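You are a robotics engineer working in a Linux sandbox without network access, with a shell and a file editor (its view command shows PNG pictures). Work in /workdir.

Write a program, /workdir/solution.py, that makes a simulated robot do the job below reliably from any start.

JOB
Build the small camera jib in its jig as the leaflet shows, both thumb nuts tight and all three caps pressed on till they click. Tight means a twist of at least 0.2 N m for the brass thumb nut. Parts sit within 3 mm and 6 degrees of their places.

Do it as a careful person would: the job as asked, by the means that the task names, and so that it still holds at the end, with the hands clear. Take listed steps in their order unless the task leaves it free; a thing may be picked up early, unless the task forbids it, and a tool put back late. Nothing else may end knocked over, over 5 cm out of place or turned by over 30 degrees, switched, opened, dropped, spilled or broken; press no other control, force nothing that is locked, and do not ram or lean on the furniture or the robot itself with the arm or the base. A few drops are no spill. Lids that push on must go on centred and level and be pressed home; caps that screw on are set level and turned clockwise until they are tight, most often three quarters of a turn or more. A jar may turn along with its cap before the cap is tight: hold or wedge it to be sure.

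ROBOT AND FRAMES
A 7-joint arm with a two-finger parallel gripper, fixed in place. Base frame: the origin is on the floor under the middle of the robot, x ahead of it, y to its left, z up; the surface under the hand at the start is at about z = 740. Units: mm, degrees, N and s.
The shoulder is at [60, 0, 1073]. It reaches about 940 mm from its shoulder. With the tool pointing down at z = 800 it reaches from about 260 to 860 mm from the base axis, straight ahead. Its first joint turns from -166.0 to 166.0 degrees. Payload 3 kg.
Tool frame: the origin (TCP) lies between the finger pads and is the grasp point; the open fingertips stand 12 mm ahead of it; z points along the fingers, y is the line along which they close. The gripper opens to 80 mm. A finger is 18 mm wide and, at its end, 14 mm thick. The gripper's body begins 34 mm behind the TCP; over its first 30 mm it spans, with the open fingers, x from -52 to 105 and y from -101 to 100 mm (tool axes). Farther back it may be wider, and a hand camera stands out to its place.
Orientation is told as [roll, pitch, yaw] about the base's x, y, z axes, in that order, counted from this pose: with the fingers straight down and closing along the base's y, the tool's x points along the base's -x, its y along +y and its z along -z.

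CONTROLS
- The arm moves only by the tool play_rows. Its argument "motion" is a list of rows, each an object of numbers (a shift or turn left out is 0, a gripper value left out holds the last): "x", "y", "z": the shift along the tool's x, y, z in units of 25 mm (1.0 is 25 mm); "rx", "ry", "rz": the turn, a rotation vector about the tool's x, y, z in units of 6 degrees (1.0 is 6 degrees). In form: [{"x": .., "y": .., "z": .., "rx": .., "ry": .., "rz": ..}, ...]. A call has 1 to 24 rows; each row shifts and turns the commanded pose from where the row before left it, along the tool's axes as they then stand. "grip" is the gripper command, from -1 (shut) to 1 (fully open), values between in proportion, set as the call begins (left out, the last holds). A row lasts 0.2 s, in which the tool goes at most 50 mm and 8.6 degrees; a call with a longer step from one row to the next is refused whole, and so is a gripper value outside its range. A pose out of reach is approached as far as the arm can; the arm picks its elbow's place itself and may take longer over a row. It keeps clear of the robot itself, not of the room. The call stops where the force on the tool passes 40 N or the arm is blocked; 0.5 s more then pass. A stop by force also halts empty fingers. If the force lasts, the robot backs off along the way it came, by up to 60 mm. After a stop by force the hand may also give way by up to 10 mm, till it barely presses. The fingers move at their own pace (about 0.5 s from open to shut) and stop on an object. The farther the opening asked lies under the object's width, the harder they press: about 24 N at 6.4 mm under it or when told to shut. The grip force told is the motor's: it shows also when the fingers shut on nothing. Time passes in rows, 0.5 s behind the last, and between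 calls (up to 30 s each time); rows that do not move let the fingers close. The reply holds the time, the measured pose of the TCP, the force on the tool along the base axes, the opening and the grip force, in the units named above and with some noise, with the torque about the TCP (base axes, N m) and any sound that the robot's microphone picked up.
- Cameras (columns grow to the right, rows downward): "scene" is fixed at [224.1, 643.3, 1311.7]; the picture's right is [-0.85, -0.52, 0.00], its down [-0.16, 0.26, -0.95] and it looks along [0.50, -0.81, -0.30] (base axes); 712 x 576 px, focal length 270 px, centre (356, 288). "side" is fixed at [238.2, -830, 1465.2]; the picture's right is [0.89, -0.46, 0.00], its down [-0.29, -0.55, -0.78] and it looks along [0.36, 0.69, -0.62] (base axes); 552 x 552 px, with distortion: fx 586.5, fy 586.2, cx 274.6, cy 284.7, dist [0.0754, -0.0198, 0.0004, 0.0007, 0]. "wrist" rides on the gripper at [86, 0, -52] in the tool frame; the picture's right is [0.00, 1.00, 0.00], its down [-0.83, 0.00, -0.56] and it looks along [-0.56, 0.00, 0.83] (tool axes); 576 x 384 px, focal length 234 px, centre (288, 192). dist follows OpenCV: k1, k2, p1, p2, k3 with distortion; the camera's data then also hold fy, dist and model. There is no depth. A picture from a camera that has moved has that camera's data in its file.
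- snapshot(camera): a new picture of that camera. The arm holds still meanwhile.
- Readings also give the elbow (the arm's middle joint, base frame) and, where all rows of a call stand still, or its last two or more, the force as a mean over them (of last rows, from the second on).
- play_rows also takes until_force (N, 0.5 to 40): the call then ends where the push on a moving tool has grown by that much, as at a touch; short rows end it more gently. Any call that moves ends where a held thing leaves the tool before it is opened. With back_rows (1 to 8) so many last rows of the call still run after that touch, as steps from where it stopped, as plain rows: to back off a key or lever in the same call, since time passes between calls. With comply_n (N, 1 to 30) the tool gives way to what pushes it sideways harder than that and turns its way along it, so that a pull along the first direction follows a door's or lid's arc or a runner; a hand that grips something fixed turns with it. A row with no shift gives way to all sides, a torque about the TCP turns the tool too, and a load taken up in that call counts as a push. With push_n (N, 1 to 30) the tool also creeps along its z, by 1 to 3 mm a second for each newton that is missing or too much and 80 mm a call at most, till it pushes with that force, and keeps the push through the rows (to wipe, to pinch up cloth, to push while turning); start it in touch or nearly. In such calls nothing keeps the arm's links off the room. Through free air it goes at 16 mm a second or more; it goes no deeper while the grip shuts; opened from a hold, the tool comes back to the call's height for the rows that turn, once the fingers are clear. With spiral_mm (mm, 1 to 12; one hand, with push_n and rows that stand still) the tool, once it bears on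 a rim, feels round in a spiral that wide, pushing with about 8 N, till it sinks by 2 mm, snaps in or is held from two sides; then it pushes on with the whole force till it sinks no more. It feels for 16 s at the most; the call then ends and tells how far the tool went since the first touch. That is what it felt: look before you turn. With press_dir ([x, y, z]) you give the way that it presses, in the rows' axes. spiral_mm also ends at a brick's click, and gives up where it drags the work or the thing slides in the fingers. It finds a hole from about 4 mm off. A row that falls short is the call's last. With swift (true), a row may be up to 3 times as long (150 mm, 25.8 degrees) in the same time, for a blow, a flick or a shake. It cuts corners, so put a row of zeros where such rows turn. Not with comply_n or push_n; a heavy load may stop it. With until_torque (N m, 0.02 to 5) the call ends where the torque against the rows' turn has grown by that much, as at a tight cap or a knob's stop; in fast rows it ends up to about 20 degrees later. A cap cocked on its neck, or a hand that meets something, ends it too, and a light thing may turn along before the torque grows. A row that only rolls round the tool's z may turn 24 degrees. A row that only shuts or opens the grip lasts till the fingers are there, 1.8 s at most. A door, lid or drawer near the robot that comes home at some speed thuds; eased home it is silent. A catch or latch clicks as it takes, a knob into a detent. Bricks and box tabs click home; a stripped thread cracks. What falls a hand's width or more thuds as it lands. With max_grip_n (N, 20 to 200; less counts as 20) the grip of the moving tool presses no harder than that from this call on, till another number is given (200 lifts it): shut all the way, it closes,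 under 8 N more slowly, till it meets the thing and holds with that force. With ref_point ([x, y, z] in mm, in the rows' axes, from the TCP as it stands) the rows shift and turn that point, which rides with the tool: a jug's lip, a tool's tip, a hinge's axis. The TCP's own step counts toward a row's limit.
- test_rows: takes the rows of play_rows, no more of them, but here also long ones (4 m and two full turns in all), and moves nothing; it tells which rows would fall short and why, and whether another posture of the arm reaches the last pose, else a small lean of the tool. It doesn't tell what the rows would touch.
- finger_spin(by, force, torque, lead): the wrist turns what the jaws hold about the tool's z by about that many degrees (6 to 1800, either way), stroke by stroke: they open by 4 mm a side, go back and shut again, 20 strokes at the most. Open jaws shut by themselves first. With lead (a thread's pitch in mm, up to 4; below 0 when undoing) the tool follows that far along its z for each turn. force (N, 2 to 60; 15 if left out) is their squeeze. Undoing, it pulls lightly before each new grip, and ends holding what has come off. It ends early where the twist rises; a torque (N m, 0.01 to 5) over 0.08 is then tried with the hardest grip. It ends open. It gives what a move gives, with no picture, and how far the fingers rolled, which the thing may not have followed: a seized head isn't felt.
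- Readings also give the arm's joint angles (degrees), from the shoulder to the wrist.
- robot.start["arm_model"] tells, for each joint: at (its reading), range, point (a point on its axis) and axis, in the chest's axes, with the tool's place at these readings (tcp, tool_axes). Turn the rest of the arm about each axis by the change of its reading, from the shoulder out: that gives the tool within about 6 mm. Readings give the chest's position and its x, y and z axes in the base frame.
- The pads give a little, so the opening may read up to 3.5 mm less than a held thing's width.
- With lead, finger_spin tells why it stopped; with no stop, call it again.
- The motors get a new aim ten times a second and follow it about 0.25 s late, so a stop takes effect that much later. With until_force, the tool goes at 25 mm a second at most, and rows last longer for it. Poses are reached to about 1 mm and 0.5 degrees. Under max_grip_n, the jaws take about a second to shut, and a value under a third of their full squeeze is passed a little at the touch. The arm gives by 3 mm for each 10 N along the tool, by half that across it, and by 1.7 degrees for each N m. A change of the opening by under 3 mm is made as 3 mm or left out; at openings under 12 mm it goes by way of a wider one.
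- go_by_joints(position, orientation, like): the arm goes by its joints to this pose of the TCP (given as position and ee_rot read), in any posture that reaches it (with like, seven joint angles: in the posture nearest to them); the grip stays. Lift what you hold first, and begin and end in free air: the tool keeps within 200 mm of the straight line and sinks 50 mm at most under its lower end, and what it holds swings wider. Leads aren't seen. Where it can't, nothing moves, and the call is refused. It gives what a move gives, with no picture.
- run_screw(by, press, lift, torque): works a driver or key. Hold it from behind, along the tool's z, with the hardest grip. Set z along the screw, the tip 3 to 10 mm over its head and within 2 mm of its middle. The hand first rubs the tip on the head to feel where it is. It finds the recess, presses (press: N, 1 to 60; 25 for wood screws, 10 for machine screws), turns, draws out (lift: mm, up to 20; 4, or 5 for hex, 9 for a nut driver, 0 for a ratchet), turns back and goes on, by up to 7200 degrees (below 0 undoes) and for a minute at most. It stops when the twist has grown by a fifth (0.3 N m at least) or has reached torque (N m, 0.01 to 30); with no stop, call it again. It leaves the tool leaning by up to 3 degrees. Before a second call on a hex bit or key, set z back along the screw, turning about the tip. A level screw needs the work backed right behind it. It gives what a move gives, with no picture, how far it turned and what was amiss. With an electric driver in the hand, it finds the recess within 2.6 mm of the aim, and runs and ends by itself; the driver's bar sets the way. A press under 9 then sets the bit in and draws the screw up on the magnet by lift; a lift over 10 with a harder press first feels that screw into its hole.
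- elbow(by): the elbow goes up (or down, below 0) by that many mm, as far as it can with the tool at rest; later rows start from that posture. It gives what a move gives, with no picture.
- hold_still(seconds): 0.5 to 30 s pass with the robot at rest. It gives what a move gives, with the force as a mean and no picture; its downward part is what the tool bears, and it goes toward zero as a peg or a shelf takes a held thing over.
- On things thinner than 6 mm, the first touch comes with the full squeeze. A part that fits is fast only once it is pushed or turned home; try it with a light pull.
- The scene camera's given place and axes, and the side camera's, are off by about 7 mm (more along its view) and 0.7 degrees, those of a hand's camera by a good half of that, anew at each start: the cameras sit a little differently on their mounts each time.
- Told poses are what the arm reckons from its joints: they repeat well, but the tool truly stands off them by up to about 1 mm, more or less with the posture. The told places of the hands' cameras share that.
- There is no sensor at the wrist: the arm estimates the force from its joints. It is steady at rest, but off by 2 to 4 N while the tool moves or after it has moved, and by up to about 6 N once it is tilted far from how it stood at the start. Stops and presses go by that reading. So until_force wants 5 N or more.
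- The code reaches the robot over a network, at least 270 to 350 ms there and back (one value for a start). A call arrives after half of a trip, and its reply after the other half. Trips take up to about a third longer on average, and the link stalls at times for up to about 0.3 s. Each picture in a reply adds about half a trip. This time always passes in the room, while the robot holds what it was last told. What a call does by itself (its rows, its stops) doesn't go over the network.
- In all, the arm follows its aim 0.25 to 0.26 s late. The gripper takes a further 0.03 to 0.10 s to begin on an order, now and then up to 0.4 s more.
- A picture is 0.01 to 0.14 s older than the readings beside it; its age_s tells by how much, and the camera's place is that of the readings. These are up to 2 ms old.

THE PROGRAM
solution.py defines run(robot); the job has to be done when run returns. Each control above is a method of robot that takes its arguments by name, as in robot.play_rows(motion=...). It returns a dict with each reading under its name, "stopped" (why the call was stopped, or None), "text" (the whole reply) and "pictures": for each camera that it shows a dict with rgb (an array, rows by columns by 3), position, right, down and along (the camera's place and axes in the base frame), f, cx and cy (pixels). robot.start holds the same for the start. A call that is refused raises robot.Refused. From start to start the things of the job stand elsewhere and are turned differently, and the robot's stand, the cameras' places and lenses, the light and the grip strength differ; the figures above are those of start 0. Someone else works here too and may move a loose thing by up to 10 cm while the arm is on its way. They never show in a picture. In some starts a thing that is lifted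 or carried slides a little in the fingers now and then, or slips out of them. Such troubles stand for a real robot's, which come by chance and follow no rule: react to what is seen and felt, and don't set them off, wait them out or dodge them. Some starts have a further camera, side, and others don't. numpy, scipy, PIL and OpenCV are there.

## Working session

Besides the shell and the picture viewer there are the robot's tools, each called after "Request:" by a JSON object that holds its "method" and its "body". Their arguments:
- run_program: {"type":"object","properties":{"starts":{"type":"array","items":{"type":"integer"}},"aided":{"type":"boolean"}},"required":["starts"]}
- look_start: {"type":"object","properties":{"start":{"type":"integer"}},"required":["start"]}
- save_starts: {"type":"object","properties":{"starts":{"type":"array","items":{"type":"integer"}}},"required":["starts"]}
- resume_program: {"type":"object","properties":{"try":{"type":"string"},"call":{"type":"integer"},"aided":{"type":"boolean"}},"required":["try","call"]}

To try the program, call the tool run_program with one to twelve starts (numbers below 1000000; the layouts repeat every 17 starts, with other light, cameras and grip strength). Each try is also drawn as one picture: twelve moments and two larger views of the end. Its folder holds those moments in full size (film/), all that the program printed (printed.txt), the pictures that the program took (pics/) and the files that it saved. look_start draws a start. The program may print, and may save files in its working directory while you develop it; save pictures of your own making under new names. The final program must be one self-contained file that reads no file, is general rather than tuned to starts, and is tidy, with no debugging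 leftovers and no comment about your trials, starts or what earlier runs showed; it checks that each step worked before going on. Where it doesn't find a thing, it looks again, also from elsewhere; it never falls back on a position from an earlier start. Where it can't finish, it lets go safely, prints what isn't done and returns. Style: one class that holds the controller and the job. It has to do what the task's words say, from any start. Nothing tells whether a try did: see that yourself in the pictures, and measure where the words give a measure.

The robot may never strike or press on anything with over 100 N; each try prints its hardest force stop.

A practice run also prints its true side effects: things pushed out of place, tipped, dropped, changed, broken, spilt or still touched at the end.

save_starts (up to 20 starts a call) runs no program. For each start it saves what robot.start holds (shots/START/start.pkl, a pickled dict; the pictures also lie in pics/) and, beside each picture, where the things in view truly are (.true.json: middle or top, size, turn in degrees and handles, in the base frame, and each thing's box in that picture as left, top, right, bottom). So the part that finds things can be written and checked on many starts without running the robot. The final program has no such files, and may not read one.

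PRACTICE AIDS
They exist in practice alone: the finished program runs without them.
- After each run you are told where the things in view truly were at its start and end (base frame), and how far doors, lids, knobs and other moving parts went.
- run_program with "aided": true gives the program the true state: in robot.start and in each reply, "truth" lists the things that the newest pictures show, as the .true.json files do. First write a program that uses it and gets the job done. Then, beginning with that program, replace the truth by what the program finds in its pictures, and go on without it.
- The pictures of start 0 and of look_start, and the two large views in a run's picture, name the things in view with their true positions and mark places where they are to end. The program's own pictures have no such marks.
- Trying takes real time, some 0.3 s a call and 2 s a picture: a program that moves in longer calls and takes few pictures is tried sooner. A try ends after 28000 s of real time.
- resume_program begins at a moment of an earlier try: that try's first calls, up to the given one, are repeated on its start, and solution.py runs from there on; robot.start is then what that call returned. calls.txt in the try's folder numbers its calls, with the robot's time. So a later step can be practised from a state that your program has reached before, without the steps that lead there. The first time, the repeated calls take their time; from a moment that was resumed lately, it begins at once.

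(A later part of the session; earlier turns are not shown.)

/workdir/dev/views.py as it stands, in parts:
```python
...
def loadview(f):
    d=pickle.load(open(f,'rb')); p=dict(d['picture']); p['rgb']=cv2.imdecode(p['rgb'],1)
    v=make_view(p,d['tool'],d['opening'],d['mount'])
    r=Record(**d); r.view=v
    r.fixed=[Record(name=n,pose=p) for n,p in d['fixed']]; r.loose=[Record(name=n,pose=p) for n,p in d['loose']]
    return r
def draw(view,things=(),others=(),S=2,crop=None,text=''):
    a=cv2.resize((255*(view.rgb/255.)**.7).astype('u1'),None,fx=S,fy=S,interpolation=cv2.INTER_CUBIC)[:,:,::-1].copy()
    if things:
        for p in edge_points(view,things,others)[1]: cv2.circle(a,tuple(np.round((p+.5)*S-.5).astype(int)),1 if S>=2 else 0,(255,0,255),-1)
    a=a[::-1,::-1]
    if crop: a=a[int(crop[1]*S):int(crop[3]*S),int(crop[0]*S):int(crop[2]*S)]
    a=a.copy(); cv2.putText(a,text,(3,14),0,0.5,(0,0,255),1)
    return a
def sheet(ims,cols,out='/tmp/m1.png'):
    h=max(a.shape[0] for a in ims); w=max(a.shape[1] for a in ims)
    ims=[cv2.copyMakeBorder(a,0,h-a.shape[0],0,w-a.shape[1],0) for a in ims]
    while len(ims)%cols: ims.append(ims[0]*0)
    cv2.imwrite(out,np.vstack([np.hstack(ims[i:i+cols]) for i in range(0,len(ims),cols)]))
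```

```bash
cd /workdir && grep -B19 "side 185 tips 13" runs/017_start7/log.txt | cut -c1-150
```

```text
[454]     > grip=-0.1 [738.1, -73.1, 803.7] [0.0, 0.3, -95.0] F [-0.4, -2.4, -0.5] T [0.14, -0.03, -0.08] w 36.0 0.1  
[455]   test ('side 185', 0.15) [([738.0, -75.0, 794.0], -149.0)]
[456]     >  [740.2, -72.8, 804.5] [-0.1, -0.3, -59.5] F [1.2, -2.4, -0.4] T [0.15, 0.25, 0.13] w 36.0 0.1  
[457]     > grip=-1 [737.8, -75.6, 803.4] [-0.4, -0.2, -59.9] F [-4.8, -4.1, 1.3] T [0.04, 0.5, -0.02] w 25.5 21.0  
[458]     >  [737.1, -75.1, 803.2] [-0.2, -0.2, -29.9] F [-6.1, -3.7, 1.2] T [-0.03, 0.44, 0.02] w 25.2 21.0  
[459]     > grip=-0.1 [737.2, -75.1, 803.4] [-0.2, -0.1, -29.9] F [0.0, -1.5, 1.0] T [0.1, 0.18, 0.12] w 36.0 0.1  
[460]     >  [741.5, -72.3, 801.3] [-0.1, 0.3, 90.5] F [0.5, -0.5, 2.1] T [-0.03, 0.31, -0.02] w 36.0 0.1  
[461]     > grip=-1 [738.1, -72.1, 800.6] [0.3, 0.2, 90.3] F [-8.6, -0.1, 1.6] T [0.09, 0.45, 0.01] w 25.5 21.1  
[462]     >  [738.2, -73.8, 799.6] [-0.1, -0.1, -95.0] F [-10.8, -3.0, 2.3] T [0.05, 0.1, 0.09] w 25.2 21.2  
[463]     > grip=-0.1 [738.2, -73.8, 799.6] [0.0, 0.1, -95.2] F [0.6, -1.0, 0.4] T [0.06, 0.08, -0.04] w 36.0 0.1  
[464]   test ('side 185 tips 2', 0.13) [([738.0, -75.0, 794.0], -149.0)]
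[465]     >  [741.6, -71.8, 805.0] [0.1, -0.4, -59.6] F [0.8, -1.5, -0.5] T [-0.08, 0.2, 0.06] w 36.0 0.1  
[466]     > grip=-1 [738.0, -74.9, 803.9] [-0.4, -0.2, -60.0] F [-9.1, -5.1, 2.8] T [-0.18, 0.48, 0.06] w 25.5 21.2  
[467]     >  [737.8, -74.7, 804.1] [-0.4, 0.2, -30.2] F [-11.9, -7.0, 1.0] T [0.09, 0.2, -0.12] w 25.2 21.2  
[468]     > grip=-0.1 [738.2, -74.7, 804.1] [-0.3, 0.4, -30.3] F [-0.1, -1.5, -0.1] T [0.08, 0.05, -0.01] w 36.0 0.0  
[469]     >  [741.6, -70.7, 810.7] [-0.6, 0.3, 91.0] F [1.6, -1.2, 0.3] T [0.01, 0.31, 0.05] w 36.0 0.1  
[470]     > grip=-1 [738.8, -70.6, 810.0] [-0.2, 0.2, 90.7] F [-6.2, -1.6, 2.3] T [0.16, 0.46, 0.05] w 25.2 21.2  
[471]     >  [747.9, -85.3, 818.1] [1.1, -2.0, -58.0] F [3.2, -4.2, -2.4] T [-0.07, 0.1, 0.04] w 0.0 16.3 STOP row 13: the held thing left the tool 
[472]     > grip=-0.1 [749.0, -85.7, 818.5] [1.3, -2.1, -58.2] F [1.3, -1.5, 1.3] T [0.0, 0.25, -0.11] w 36.0 0.0  
[473]   test ('side 185 tips 13', 0.15) [([743.0, -73.0, 799.0], -143.0)]
```

```bash
cd /workdir && cat > /tmp/v.py <<'EOF'
import sys; sys.path[:0]=['/workdir/dev']
from views import *
ims=[]
for f in ['runs/017_start7/view_464.pkl','runs/017_start7/view_473.pkl']:
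    r=loadview(f); ims.append(draw(r.view,S=3,crop=(180,120,400,300),text=f[-12:]))
sheet(ims,2)
EOF
python3 /tmp/v.py
```

```text
(no output)
```

View /tmp/m1.png

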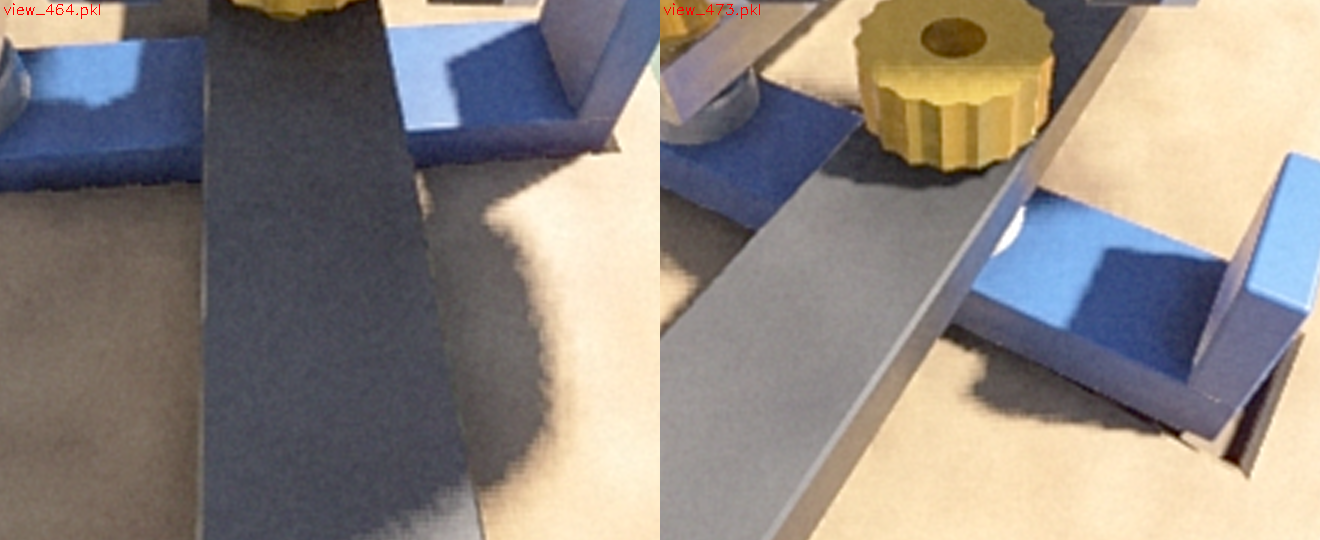

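```bash
cd /workdir && ls && wc -l src/* && cat src/a_head.py | cut -c1-220 && cat src/b_geo.py
```

```text
dev
pics
runs
shots
solution.py
src
start0
   56 src/a_head.py
  143 src/b_geo.py
  330 src/c_vis.py
  102 src/d_hand.py
  507 src/e_job.py
   38 src/y_dev.py
 1176 total
"""Builds the small camera jib in its jig, guided by the wrist camera and by touch.

Lengths are mm, angles degrees, forces N. A pose is a 4 x 4 matrix; a part's own
frame stands in the middle of its foot, with x along its length.
"""
import itertools

import cv2
import numpy as np
from scipy.ndimage import gaussian_filter1d
from scipy.spatial import ConvexHull
from scipy.spatial.transform import Rotation

TABLE = 740.0


class Record:
    """A bundle of named values."""

    def __init__(self, **values):
        vars(self).update(values)


# ---------------------------------------------------------------- the kit
# Solids are ("box", x0, x1, y0, y1, z0, z1), or ("disc" | "pin", x, radius, z0, z1).
# Marks are further edges: ("hole", x, radius, z) or ("rim", x0, x1, y0, y1, z).


def kind(colour, level, solids, marks=(), count=1):
    """level is the height at which the part's colour patch lies around its middle."""
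    first = solids[0]
    is_round = first[0] == "disc"
    half = (first[2], first[2]) if is_round else (first[2], first[4])
    return Record(colour=colour, level=level, solids=solids, marks=marks, count=count,
                  round=is_round, half=half, height=first[-1])


KIT = {
    "jig": kind("wood", 16, [("box", -78.5, 78.5, -220, 220, 0, 18), ("box", -31.5, 8.5, 170, 200, 18, 34)],
                [("rim", -64.8, 61.8, 41.7, 68.3, 17), ("rim", -48.8, 61.8, -198.3, -171.7, 17)]),
    "boom": kind("grey", 10, [("box", -200, 200, -12.5, 12.5, 0, 12), ("pin", -185, 6, 12, 49.5)],
                 [("hole", -55, 4.5, 11.3), ("hole", 185, 4.5, 11.3)]),
    "levelling bar": kind("grey", 12, [("box", -132, 132, -9, 9, 0, 12)],
                          [("hole", -120, 4.5, 11.3), ("hole", 120, 4.5, 11.3)]),
    "mast bracket": kind("blue", 9, [("box", -62, 62, -12.5, 12.5, 0, 14), ("box", -62, -54.5, -12.5, 12.5, 14, 39),
                                     ("pin", -10, 4, 14, 42), ("pin", 45, 4, 14, 42)]),
    "camera bracket": kind("orange", 9, [("box", -54, 54, -12.5, 12.5, 0, 14), ("box", -54, -49, -44.5, 12.5, 8, 43),
                                         ("pin", -18, 4, 14, 45), ("pin", 37, 4, 14, 45)]),
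    "large counterweight": kind("grey", 10, [("disc", 0, 28, 0, 14)], [("hole", 0, 6.4, 13.3)]),
    "small counterweight": kind("grey", 11, [("disc", 0, 22, 0, 12)], [("hole", 0, 6.4, 11.3)]),
    "post cap": kind("yellow", 9, [("disc", 0, 14, 0, 16.8)]),
    "thumb nut": kind("yellow", 9, [("disc", 0, 12.7, 4, 16), ("disc", 0, 9.5, 0, 4)], [("hole", 0, 3.9, 16)], count=2),
    "pin cap": kind("red", 7, [("disc", 0, 10, 0, 14.5)], count=2),
    "spacer": kind("grey", 5, [("disc", 0, 11, 0, 8)], [("hole", 0, 4.3, 7.3)], count=4),
}
LEAFLET = Record(half=(15.0, 212.0), depth=192.0, height=262.0, lean=30.0)


# ---------------------------------------------------------------- geometry

def turn(axis, degrees):
    return Rotation.from_euler(axis, degrees, degrees=True).as_matrix()


def frame(position, rotation=np.eye(3)):
    pose = np.eye(4)
    pose[:3, :3], pose[:3, 3] = rotation, position
    return pose


def flat(x, y, z, yaw=0.0):
    return frame((x, y, z), turn("z", yaw))


def inverse(pose):
    return frame(-pose[:3, :3].T @ pose[:3, 3], pose[:3, :3].T)


def carry(pose, points):
    return np.asarray(points, float) @ pose[:3, :3].T + pose[:3, 3]


def heading(pose):
    return np.degrees(np.arctan2(pose[1, 0], pose[0, 0]))


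def slant(pose):
    return np.degrees(np.arccos(np.clip(pose[2, 2], -1, 1)))


def wrap(degrees):
    return (degrees + 180.0) % 360.0 - 180.0


def apart(a, b):
    """Distance of two poses, seen from above."""
    return np.linalg.norm(a[:2, 3] - b[:2, 3])


def corners(box):
    return np.array(list(itertools.product(box[0:2], box[2:4], box[4:6])), float)


def line(a, b, step):
    a, b = np.array(a, float), np.array(b, float)
    length = np.linalg.norm(b - a)
    count = max(2, int(length / step))
    return a + np.outer((np.arange(count) + 0.5) / count, b - a), np.tile((b - a) / length, (count, 1))


def circle(x, radius, z, step):
    angle = np.linspace(0, 2 * np.pi, max(16, int(2 * np.pi * radius / step)), endpoint=False)
    cos, sin = np.cos(angle), np.sin(angle)
    return np.c_[x + radius * cos, radius * sin, z + 0 * cos], np.c_[-sin, cos, 0 * cos]


def rectangle(x0, x1, y0, y1, z, step):
    ends = [(x0, y0, z), (x1, y0, z), (x1, y1, z), (x0, y1, z)]
    return [line(ends[i - 1], ends[i], step) for i in range(4)]


def edges(name, eye):
    """Points and directions of a part's edges as they show from eye, in its own frame."""
    shape = KIT[name]
    step = 2.0 if shape.round else 5.0 if name == "jig" else 3.0
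    found = []
    for form, *size in list(shape.solids) + list(shape.marks):
        if form == "box":
            found += rectangle(*size[:4], size[5], step)
            if size[4] < shape.height:
                found += rectangle(*size[:4], size[4], step)
            found += [line((x, y, size[4]), (x, y, size[5]), step) for x in size[:2] for y in size[2:4]]
        elif form == "rim":
            found += rectangle(*size, 2.5)
        elif form == "hole":
            found.append(circle(*size, 1.5))
        else:
            x, radius, z0, z1 = size
            if form == "disc":
                found += [circle(x, radius, z0, step), circle(x, radius, z1, step)]
            way = eye[:2] - (x, 0)
            spread = np.arccos(min(1.0, radius / (np.linalg.norm(way) + 1e-9)))
            for angle in np.arctan2(way[1], way[0]) + np.array([-spread, spread]):
                side = (x + radius * np.cos(angle), radius * np.sin(angle))
                found.append(line((*side, z0), (*side, z1 - 2 * (form == "pin")), 2.0))
    return np.vstack([f[0] for f in found]), np.vstack([f[1] for f in found])


def hidden(name, points, eye):
    """Which of the points the part's solids hide from eye, all in its own frame."""
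    points = points + (0, 0, 1.0) * ((points[:, 2:] < KIT[name].height) & (points[:, 2:] > KIT[name].height - 1.05))
    ray = eye - points
    ray[np.abs(ray) < 1e-6] = 1e-6
    blocked = np.zeros(len(points), bool)
    for form, *size in KIT[name].solids:
        if form == "box":
            a, b = (np.add(size[0::2], 0.2) - points) / ray, (np.add(size[1::2], -0.2) - points) / ray
            enter, leave = np.minimum(a, b).max(1), np.maximum(a, b).min(1)
        else:
            x, radius, z0, z1 = size
            off = points[:, :2] - (x, 0)
            square = (ray[:, :2] ** 2).sum(1)
            middle = -(off * ray[:, :2]).sum(1) / square
            chord = np.sqrt(np.maximum(middle ** 2 - ((off ** 2).sum(1) - (radius - 0.2) ** 2) / square, 0))
            a, b = (z0 + 0.2 - points[:, 2]) / ray[:, 2], (z1 - 0.2 - points[:, 2]) / ray[:, 2]
            enter, leave = np.maximum(middle - chord, np.minimum(a, b)), np.minimum(middle + chord, np.maximum(a, b))
        blocked |= (leave > enter) & (leave > 0) & (enter < 1)
    return blocked


def skins(name):
    """For each solid of a thing, points that cover it, in its own frame."""
    if name == "leaflet":
        front, side = -LEAFLET.half[0], LEAFLET.half[1]
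        return [np.vstack([edge[0] for z in np.arange(0, LEAFLET.height, 9.0) for edge in rectangle(
            front + z * np.tan(np.radians(LEAFLET.lean)), front + LEAFLET.depth, -side, side, z, 14.0)])]
    clouds = []
    for form, *size in KIT[name].solids:
        if form == "box":
            step = 8.0 if size[3] - size[2] > 100 else 5.0
            axes = [np.linspace(a, b, int((b - a) / step) + 2) for a, b in zip(size[0::2], size[1::2])]
            grid = np.array(list(itertools.product(*axes)))
            clouds.append(grid[(grid[:, 2] == size[5]) | np.isin(grid[:, 0], size[:2]) | np.isin(grid[:, 1], size[2:4])])
        else:
            x, radius, z0, z1 = size
            rings = [circle(x, radius, z, 4.0)[0] for z in np.linspace(z0, z1, int((z1 - z0) / 8) + 2)]
            clouds.append(np.vstack(rings + [circle(x, radius / 2, z1, 6.0)[0]]))
    return clouds


SKINS = {name: skins(name) for name in [*KIT, "leaflet"]}
HULLS = {name: [cloud[ConvexHull(cloud).vertices] for cloud in clouds] for name, clouds in SKINS.items()}


def finger_boxes(opening):
    """The fingers as boxes (x0, x1, y0, y1, z0, z1) in the tool's frame."""
    h = opening / 2
    steps = [(9, h, h + 14, -9, 12), (9.5, h + 2, h + 19, -17, -9), (10.5, h + 5, h + 27, -34, -17)]
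    return [(-x, x, *sorted((side * y0, side * y1)), z0, z1) for x, y0, y1, z0, z1 in steps for side in (1, -1)]
```

```bash
cd /workdir && cat src/c_vis.py src/d_hand.py
```

```text
# ---------------------------------------------------------------- seeing

def hues(rgb):
    """Two colour measures: tint hardly changes from sun to shade, warmth does."""
    log = np.log(rgb + 8.0)
    red, blue = log[..., 0] - log[..., 1], log[..., 2] - log[..., 1]
    return 0.86 * red + 0.51 * blue, 0.51 * red - 0.86 * blue


def ramp(value, zero, one):
    return np.clip((value - zero) / (one - zero), 0, 1).astype(np.float32)


def table_hue(views):
    """Tint and warmth of the green table top where the sun is on it."""
    tint = np.concatenate([view.tint[::3, ::3].ravel() for view in views])
    warmth = np.concatenate([view.warmth[::3, ::3].ravel() for view in views])
    green = (tint < -0.07) & (tint > -0.3) & (np.abs(warmth) < 0.35)
    return float(np.median(tint[green])), float(np.percentile(warmth[green], 80))


def likeness(view, colour, table):
    """How much each pixel looks like the colour, from 0 to 1."""
    tint, warmth = view.tint - table[0], view.warmth - table[1]
    if colour == "grey":
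        return ramp(tint, 0.05, 0.11) * ramp(warmth, 0.14, 0.06) * ramp(warmth, -0.6, -0.45) * ramp(tint, 0.5, 0.4)
    if colour == "wood":
        return ramp(tint, 0.03, 0.07) * ramp(warmth, -0.04, 0.03) * ramp(warmth, 0.7, 0.55)
    if colour == "orange":
        return ramp(tint, 0.08, 0.14) * ramp(warmth, 0.18, 0.28) * ramp(warmth - tint, -0.1, 0.0)
    if colour == "red":
        return ramp(tint, 0.24, 0.34) * ramp(tint - warmth, 0.0, 0.1) * ramp(warmth, -0.1, 0.0)
    if colour == "yellow":
        return ramp(warmth, 0.06, 0.15) * ramp(tint - 0.1 * warmth, 0.09, 0.04)
    if colour == "blue":
        return ramp(warmth, -0.33, -0.45)
    return ramp(tint, 0.1, 0.05) * ramp(warmth, 0.12, 0.06) * ramp(warmth, -0.5, -0.4)


def make_view(picture, tool, opening, mount):
    """A wrist picture; mount is how the camera truly sits on its told pose."""
    axes = np.array([picture["right"], picture["down"], picture["along"]], float).T
    told = frame(picture["position"], Rotation.from_matrix(axes).as_matrix())
    rgb = np.asarray(picture["rgb"], np.float32)
    tint, warmth = hues(cv2.GaussianBlur(rgb, (0, 0), 0.9))
    view = Record(told=told, pose=told @ mount, f=picture["f"], rgb=rgb, tint=tint, warmth=warmth, tool=tool,
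                  centre=np.array([picture["cx"], picture["cy"]]) - 0.5)
    fingers = covered(view, [carry(tool, corners(box)) for box in finger_boxes(opening)])
    spare = 25 if np.allclose(mount, np.eye(4)) else 7
    view.clear = 1 - cv2.dilate(fingers, np.ones((spare, spare), np.uint8))
    return view


def project(view, points):
    """Pixels of the points, and the points in the camera's frame."""
    local = carry(inverse(view.pose), points)
    return view.centre + view.f * local[..., :2] / np.maximum(local[..., 2:], 1.0), local


def covered(view, clouds):
    """Mask of the pixels that the hulls of the point clouds cover."""
    mask = np.zeros(view.rgb.shape[:2], np.uint8)
    for cloud in clouds:
        pixels, local = project(view, cloud)
        pixels = pixels[local[:, 2] > 20]
        if len(pixels) > 2:
            cv2.fillConvexPoly(mask, cv2.convexHull(pixels.round().astype(np.int32)), 1)
    return mask


def sample(image, pixels):
    return cv2.remap(image, pixels.astype(np.float32), None, cv2.INTER_LINEAR)


def plan_view(views, colour, table, grid, known):
    """Evidence on a level grid: for the colour, for bare table, and for the place being seen."""
    total = np.zeros(grid.shape[:2] + (3,), np.float32)
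    seen = np.zeros(grid.shape[:2], np.float32)
    for view in views:
        free = view.clear * (1 - covered(view, [carry(t.pose, hull) for t in known for hull in HULLS[t.name]]))
        layers = np.dstack([likeness(view, colour, table), likeness(view, "table", table), np.ones_like(view.tint)])
        pixels, local = project(view, grid)
        found = sample(layers * free[..., None], pixels) * (local[..., 2:] > 30)
        total += found * (250 / np.linalg.norm(local, axis=2, keepdims=True)) ** 6
        seen = np.maximum(seen, found[..., 2])
    total /= total[..., 2:] + 1e-9
    return total[..., 0], total[..., 1], seen.astype(np.float32)


def stencils(name, rotation, cell, eye):
    """Masks of a thing's outline as eye casts it on the grid, of the band about it and of its surroundings."""
    if name == "leaflet":
        solids = [corners((-LEAFLET.half[0], LEAFLET.half[0], -LEAFLET.half[1], LEAFLET.half[1], 0, 0))]
    else:
        solids = [hull - (0, 0, KIT[name].level) for hull, solid in zip(HULLS[name], KIT[name].solids) if solid[0] != "pin"]
    solids = [hull @ rotation.T for hull in solids]
    shadows = [eye[:2] + (hull[:, :2] - eye[:2]) * eye[2] / (eye[2] - hull[:, 2:]) for hull in solids]
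    reach, fine = int((np.abs(np.vstack(shadows)).max() + 22) / cell), 3
    mask = np.zeros((fine * (2 * reach + 1),) * 2, np.uint8)
    for shadow in shadows:
        cv2.fillConvexPoly(mask, cv2.convexHull((((shadow / cell + reach) * fine + 1) * 16).astype(np.int32)), 1, shift=4)
    outside = cv2.distanceTransform(1 - mask, cv2.DIST_L2, 3) * cell / fine
    width = 16 if name in ("jig", "leaflet") else 7
    masks = [mask, (outside > 0) & (outside < width), (outside > 3) & (outside < 20)]
    if name == "leaflet":
        x, y = np.mgrid[:len(mask), :len(mask)][::-1] - len(mask) / 2
        masks[1:] = [one & (x * rotation[0, 0] + y * rotation[1, 0] < 0) for one in masks[1:]]
    masks = [cv2.resize(one.astype(np.float32), (2 * reach + 1,) * 2, interpolation=cv2.INTER_AREA) for one in masks]
    return [one / one.sum() for one in masks]


def search(name, views, table, middle, radius, known, yaws=None, most=1):
    """Places within radius of middle (and at its height) where the thing's colour and outline show, best first."""
    shape = Record(colour="grey", level=4, round=False, half=LEAFLET.half) if name == "leaflet" else KIT[name]
    cell = 4.0 if name in ("leaflet", "jig") else 1.5 if shape.round else 2.5
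    span = int((radius + max(shape.half) + 45) / cell)
    y, x = np.mgrid[-span:span + 1, -span:span + 1] * cell
    centre = np.add(middle, (0, 0, shape.level))
    grid = centre + np.dstack([x, y, 0 * x])
    eye = views[0].pose[:3, 3] - centre if len(views) == 1 else np.array([0, 0, 1e6])
    colour, bare, seen = plan_view(views, shape.colour, table, grid, known)

    def mean(layer, stencil):
        return cv2.filter2D(layer, -1, stencil, borderType=cv2.BORDER_CONSTANT)

    def rate(yaw):
        inside, band, wide = stencils(name, turn("z", yaw), cell, eye)
        fill = mean(colour * seen + 0.3 * (1 - seen), inside)
        spill = mean(colour * seen + 0.1 * (1 - seen), band)
        setting = ramp(mean(bare * seen + 0.3 * (1 - seen), wide), 0.1, 0.3) if middle[2] < TABLE + 5 else 1
        return (fill - spill) * setting * (np.hypot(x, y) < radius)

    step = min(6.0, np.degrees(1.1 * min(shape.half) / max(shape.half)))
    yaws = [0.0] if shape.round else np.arange(*(yaws or (-90, 90)), step)
    rates = np.array([rate(yaw) for yaw in yaws])
    best, found = rates.max(0), []
    while len(found) < most and best.max() > 0.3:
        at = np.unravel_index(best.argmax(), best.shape)
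        yaw, score = yaws[rates[:, at[0], at[1]].argmax()], best[at]
        best = best * (np.hypot(x - x[at], y - y[at]) > 1.5 * max(shape.half))
        if not shape.round and len(found) == 0:
            fine = yaw + np.linspace(-0.6, 0.6, 7) * step
            finer = np.array([rate(one) for one in fine])
            index, *at = np.unravel_index(finer.argmax(), finer.shape)
            yaw, at, score = fine[index], tuple(at), finer.max()
        found.append(Record(name=name, pose=flat(*grid[at][:2], middle[2], yaw), score=float(score)))
    return found


def edge_points(view, things, others=()):
    """The things' edges that the view can show: points, pixels, normals in the picture."""
    eye = view.pose[:3, 3]
    points, ways = [], []
    for thing in things:
        own, way = edges(thing.name, carry(inverse(thing.pose), eye))
        points.append(carry(thing.pose, own))
        ways.append(way @ thing.pose[:3, :3].T)
    points, ways = np.vstack(points), np.vstack(ways)
    pixels, local = project(view, points)
    run = project(view, points + ways)[0] - pixels
    keep = (local[:, 2] > 25) & (pixels > 4).all(1) & (pixels < np.array(view.rgb.shape[1::-1]) - 5).all(1)
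    keep &= np.linalg.norm(run, axis=1) > 0.12
    keep[keep] = view.clear[pixels[keep, 1].astype(int), pixels[keep, 0].astype(int)] > 0
    for thing in [*things, *others]:
        if thing.name in KIT and keep.any():
            back = inverse(thing.pose)
            keep[keep] = ~hidden(thing.name, carry(back, points[keep]), carry(back, eye))
    run = run[keep] / np.linalg.norm(run[keep], axis=1, keepdims=True)
    return points[keep], pixels[keep], np.c_[run[:, 1], -run[:, 0]]


def edge_profiles(view, pixels, normals, reach):
    """Across each edge point, in quarter pixels: offsets, the colour's slope, and how like an edge that is."""
    offsets = np.arange(-reach - 3, reach + 3.01, 0.25)
    across = pixels[:, None] + offsets[:, None] * normals[:, None]
    along = np.c_[-normals[:, 1], normals[:, 0]][:, None]
    colour = sum(sample(view.rgb, across + k * along) for k in (-1.2, 0, 1.2)) / 3
    slope = 4 * np.linalg.norm(gaussian_filter1d(colour, 2.8, axis=1, order=1), axis=2)
    tint, warmth = (4 * np.abs(gaussian_filter1d(hue, 4.0, axis=1, order=1)) for hue in hues(colour))
    contrast = np.maximum(slope - 1.0, 0) / (0.06 * colour.mean(2) + 2.0)
    strength = contrast / (1 + contrast) * (0.55 + 0.45 * ramp(tint / 0.035 + warmth / 0.15, 0.3, 1))
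    return offsets, slope, strength


def nearest_edges(view, pixels, normals, reach):
    """Offsets to the best edge within reach of each point, and its strength (0 for none)."""
    offsets, slope, strength = edge_profiles(view, pixels, normals, reach)
    peak = (slope >= np.roll(slope, 1, 1)) & (slope > np.roll(slope, -1, 1)) & (np.abs(offsets) <= reach)
    rows, at = np.arange(len(pixels)), (peak * strength * np.exp(-(offsets / reach) ** 2)).argmax(1)
    left, top, right = slope[rows, at - 1], slope[rows, at], slope[rows, (at + 1) % len(offsets)]
    shift = np.clip(0.125 * (left - right) / np.minimum(left - 2 * top + right, -1e-6), -0.25, 0.25)
    return offsets[at] + shift, (peak * strength)[rows, at]


def slopes(view, points, normals, pivot):
    """Pixels across the edges per mm and degree that the points move in pivot's frame."""
    local = project(view, points)[1]
    pull = np.c_[normals, -(normals * local[:, :2]).sum(1) / local[:, 2]] * (view.f / local[:, 2:])
    pull = pull @ view.pose[:3, :3].T @ pivot[:3, :3]
    return np.c_[pull, np.radians(np.cross(carry(inverse(pivot), points), pull))]


def nudge(change):
    return frame(change[:3], Rotation.from_rotvec(change[3:], degrees=True).as_matrix())


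def moved(things, motion):
    return [Record(name=thing.name, pose=motion @ thing.pose) for thing in things]


def fit(view, things, pivot, spread, hunt=(0,) * 6, others=(), focus=np.inf):
    """Moves the things as one until their edges lie on the picture's.

    spread is how far they may be off along and about pivot's axes, hunt how far to try
    them out first; edges farther than focus from the pivot count less. Gives the motion
    (base frame), its six values, and the share of the edges that was found.
    """
    change = np.zeros(6)
    points, pixels, normals = edge_points(view, things, others)
    if len(points) < 12:
        return Record(motion=np.eye(4), change=change, share=0.0)
    if any(hunt):
        rate = slopes(view, points, normals, pivot)
        speed = np.sqrt((rate ** 2).mean(0))
        axes = [np.linspace(-far, far, 2 * min(7, int(np.ceil(far * speed[i] / 0.9))) + 1) for i, far in enumerate(hunt)]
        tries = np.array(list(itertools.product(*axes)))
        some = slice(None, None, 1 + len(points) // 300)
        shifts = rate[some] @ tries.T
        offsets, _, strength = edge_profiles(view, pixels[some], normals[some], int(min(40, np.abs(shifts).max())))
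        index = np.clip(((shifts - offsets[0]) * 4).round().astype(int), 0, len(offsets) - 1)
        doubt = 0.01 * ((tries / np.maximum(hunt, 1e-9)) ** 2).sum(1)
        change = tries[(np.take_along_axis(strength, index, 1).mean(0) - doubt).argmax()]
    for reach in (3.0, 2.0, 1.5, 1.5):
        motion = pivot @ nudge(change) @ inverse(pivot)
        points, pixels, normals = edge_points(view, moved(things, motion), others)
        if len(points) < 12:
            return Record(motion=np.eye(4), change=change, share=0.0)
        miss, strength = nearest_edges(view, pixels, normals, reach)
        rate = slopes(view, points, normals, frame(carry(motion, pivot[:3, 3]), pivot[:3, :3]))
        near = 1 / (1 + (np.linalg.norm(points - pivot[:3, 3], axis=1) / focus) ** 2)
        prior, step = np.diag(1 / np.maximum(spread, 1e-3) ** 2), np.zeros(6)
        for _ in range(4):
            weight = 2 * near * strength / (1 + ((miss - rate @ step) / (0.3 * reach)) ** 2)
            step = np.linalg.solve(rate.T * weight @ rate + prior, rate.T * weight @ miss - prior @ change)
        change = change + step
    good = (strength > 0.15) & (np.abs(miss - rate @ step) < 0.9)
    return Record(motion=pivot @ nudge(change) @ inverse(pivot), change=change, share=float(near @ good / near.sum()))


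def calibrate(views, jig):
    """The camera's true seat on the hand and the jig's pose, from views of the jig from several sides."""
    own, pose, size = np.zeros(6), jig.pose, 12 + 3 * len(views)
    spread = np.r_[3, 3, 5, 0.5, 0.5, 0.5, 50, 50, 0.3, 0.05, 0.05, 10, [0.25] * (size - 12)]
    for far in (12, 6, 3, 1.5, 0):
        matrix, vector, used = np.diag(spread ** -2.0), np.zeros(size), 0
        vector[:6] = -own
        vector[8:11] = TABLE - pose[2, 3], -np.degrees(pose[2, 1]), np.degrees(pose[2, 0])
        vector /= spread ** 2
        for i, view in enumerate(views):
            view.pose = view.told @ nudge(own)
            jig = Record(name="jig", pose=pose)
            alone = fit(view, [jig], pose, (8, 8, 8, 1, 1, 2), (far, far, 0.75 * far, 0, 0, far / 8))
            if alone.share < 0.5:
                continue
            points, pixels, normals = edge_points(view, moved([jig], alone.motion))
            miss, strength = nearest_edges(view, pixels, normals, 1.5)
            weight = 0.5 * strength / (1 + (miss / 0.5) ** 2)
            points = carry(inverse(alone.motion), points)
            miss = miss + ((pixels - project(view, points)[0]) * normals).sum(1)
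            rate = np.zeros((len(points), size))
            rate[:, :6] = -slopes(view, points, normals, view.pose)
            rate[:, 6:12] = slopes(view, points, normals, pose)
            rate[:, 12 + 3 * i:15 + 3 * i] = rate[:, 6:9]
            matrix += rate.T * weight @ rate
            vector += rate.T * weight @ miss
            used += 1
        step = np.linalg.solve(matrix, vector)
        own, pose = own + step[:6], pose @ nudge(step[6:12])
    return Record(mount=nudge(own), pose=flat(*pose[:2, 3], TABLE, heading(pose)), used=used)


def in_sight(view, thing):
    """The share of the thing that lies in the picture and clear of the fingers."""
    pixels, local = project(view, carry(thing.pose, np.vstack(SKINS[thing.name])))
    return float((sample(view.clear.astype(np.float32), pixels[None])[0] * (local[:, 2] > 30)).mean())


def hole_contrast(view, thing, x=0.0):
    """How much the top of the thing at x differs from the ring about that place."""
    height = KIT[thing.name].height
    middle, ring = (sample(view.rgb, project(view, carry(thing.pose, circle(x, radius, height, 1.0)[0]))[0][None])[0]
                    for radius in (1.8, 7.5))
    return float(np.abs(np.log((middle + 8) / (np.median(ring, axis=0) + 8))).mean())


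def confirm(rough, views, table, known, radius):
    """Matches a rough find in the view that shows it best; its score then also tells how well the edges fit."""
    name, shape, place = rough.name, KIT[rough.name], rough.pose[:3, 3]
    view = max(views, key=lambda one: in_sight(one, rough) ** 6 / np.linalg.norm(one.pose[:3, 3] - place) ** 2
               * (one.pose[2, 3] - place[2]) ** 0.5)
    yaws = (-180, 180) if "bracket" in name else (heading(rough.pose) - 7, heading(rough.pose) + 7)
    found = search(name, [view], table, place, radius, known, yaws)
    if not found:
        return Record(name=name, pose=rough.pose, score=0.0)
    thing = found[0]
    if name == "boom":
        ends = [Record(name=name, pose=thing.pose @ flat(0, 0, 0, yaw)) for yaw in (0, 180)]
        thing.pose = max(ends, key=lambda end: sum(
            max(hole_contrast(view, end, mark[1] + off) for off in range(-6, 7, 2)) for mark in shape.marks[:1])).pose
    slack = (3, 3, 0, 0, 0, 0) if shape.round else (6, 3, 0, 0, 0, 150 / shape.half[0])
    edge = fit(view, [thing], thing.pose, (4, 4, 0, 0, 0, 0 if shape.round else 3), slack, known)
    thing.pose = edge.motion @ thing.pose
    thing.score *= edge.share
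    if shape.round and (hole_contrast(view, thing) > 0.17) != bool(shape.marks):
        thing.score *= 0.4
    return thing


def find(name, views, table, middle, radius, known, count=1):
    """Up to count sure finds of a part, best first."""
    spare = 3 if KIT[name].round else 0
    found = [confirm(rough, views, table, known, 60 if "bracket" in name else 20)
             for rough in search(name, views, table, middle, radius, known, most=2 * count - 1 + spare)]
    kept = []
    for thing in sorted(found, key=lambda one: -one.score):
        if thing.score > 0.33 and all(apart(thing.pose, other.pose) > 15 for other in kept):
            kept.append(thing)
    return kept[:count]


# ---------------------------------------------------------------- the hand

SHOULDER = np.array([60.0, 0.0, 1073.0])
CAMERA = np.array([86.0, 0.0, -52.0])
SIGHT = np.array([-0.563, 0.0, 0.8265])
HAND_BOXES = [(-20, 20, -102, 102, -64, -34), (-32, 32, -102, 102, -150, -64), (72, 112, -14, 14, -85, -44),
              (-52, -20, -45, 45, -110, -45), (-50, 72, -50, 50, -290, -85)]


def hand(position, yaw, lean=0.0):
    """A tool pose with the fingers down; lean swings their tips away from the camera's side."""
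    return frame(position, turn("z", yaw) @ turn("y", -lean) @ np.diag([-1.0, 1.0, -1.0]))


def lifted(pose, by):
    return flat(0, 0, by) @ pose


def bearing(point):
    return np.degrees(np.arctan2(point[1] - SHOULDER[1], point[0] - SHOULDER[0]))


def wrist_yaw(tool):
    """The hand's yaw, counted so that it never passes through the last joint's stop."""
    middle = bearing(tool[:3, 3]) + 45
    return middle + wrap(np.degrees(np.arctan2(-tool[0, 1], tool[1, 1])) - middle)


def in_span(tool, spare=0.0):
    way = SHOULDER - carry(tool, (0, 0, -207))
    along = way @ tool[:3, 2]
    return 240 < np.hypot(along, np.sqrt(way @ way - along ** 2) - 88) < 712 - spare


def in_reach(tool, spare=0.0):
    return in_span(tool, spare) and -100 < wrist_yaw(tool) - bearing(tool[:3, 3]) < 190


def between(start, goal, step, swing):
    """Poses from start (left out) to goal, at most step and swing apart."""
    yaws = wrist_yaw(start), wrist_yaw(goal)
    first, last = (turn("z", -yaw) @ pose[:3, :3] for yaw, pose in zip(yaws, (start, goal)))
    tilt = Rotation.from_matrix(last @ first.T).as_rotvec()
    angle = np.hypot(yaws[1] - yaws[0], np.degrees(np.linalg.norm(tilt)))
    count = int(np.ceil(max(np.linalg.norm(goal[:3, 3] - start[:3, 3]) / step, angle / swing, 1)))
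    return [frame(start[:3, 3] + part * (goal[:3, 3] - start[:3, 3]),
                  turn("z", yaws[0] + part * (yaws[1] - yaws[0])) @ Rotation.from_rotvec(part * tilt).as_matrix() @ first)
            for part in np.arange(1, count + 1) / count]


def row(start, goal):
    step = inverse(start) @ goal
    values = [*step[:3, 3] / 25, *Rotation.from_matrix(step[:3, :3]).as_rotvec(degrees=True) / 6]
    return dict(zip(("x", "y", "z", "rx", "ry", "rz"), map(float, values)))


def cloud(things):
    return np.vstack([carry(thing.pose, skin) for thing in things for skin in SKINS[thing.name]] + [np.zeros((1, 3))])


def gap(solids, pose, points):
    """The least distance between the points and solids that stand in pose's frame."""
    points = carry(inverse(pose), points[((points[:, :2] - pose[:2, 3]) ** 2).sum(1) < 260 ** 2])
    least = 99.0
    for form, *size in solids if len(points) else ():
        if form == "box":
            out = np.maximum(np.array(size[0::2]) - points, points - size[1::2])
        else:
            out = np.c_[np.hypot(points[:, 0] - size[0], points[:, 1]) - size[1],
                        np.maximum(size[2] - points[:, 2], points[:, 2] - size[3])]
        least = min(least, (np.sqrt((np.maximum(out, 0) ** 2).sum(1)) + np.minimum(out.max(1), 0)).min())
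    return least


def room(tool, opening, points):
    """Free space about the hand; the body counts as 1.5 mm larger than it is, and the table is in its way."""
    fingers = [("box", *box) for box in finger_boxes(opening)]
    lowest = min(carry(tool, corners(box))[:, 2].min() for box in HAND_BOXES) - TABLE
    return min(gap(fingers, tool, points), gap([("box", *box) for box in HAND_BOXES], tool, points) - 1.5, lowest - 1.5)


def grip(x, tips, width, cost=0.0, y=0.0, any_yaw=False):
    """Where a part may be held: tips is the fingertips' height over its foot."""
    return Record(x=x, y=y, tips=tips, width=width, cost=cost, any_yaw=any_yaw)


GRIPS = {name: [grip(0, tips, 2 * KIT[name].half[0], any_yaw=True)] for name, tips in (
    ("spacer", 2.3), ("thumb nut", 5.0), ("pin cap", 3.5), ("post cap", 4.0),
    ("large counterweight", 2.5), ("small counterweight", 2.5))}
GRIPS["boom"] = [grip(-15 + off, 3, 25, abs(off) / 2) for off in (0, -12, 12, -30, 30)]
GRIPS["levelling bar"] = [grip(off, 4.5, 18, abs(off) / 3) for off in (0, -15, 15, -30, 30, -50, 50)]
GRIPS["mast bracket"] = [grip(-8, 8.2, 25), grip(-28, 8.2, 25, 8), grip(-10, 22, 8, 12, any_yaw=True), grip(-58, 22, 25, 25)]
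GRIPS["camera bracket"] = [grip(-12, 8.2, 25), grip(-28, 8.2, 25, 8), grip(5, 8.2, 25, 8), grip(-18, 22, 8, 12, any_yaw=True),
                           grip(-51.5, 22, 57, 25, y=-16)]


def holding(pose, hold, yaw, lean):
    """The tool's pose when it has the part in that hold."""
    rise = hold.tips + 12 * np.cos(np.radians(lean)) + 9 * abs(np.sin(np.radians(lean)))
    return hand(carry(pose, (hold.x, hold.y, rise)), yaw, lean)
```

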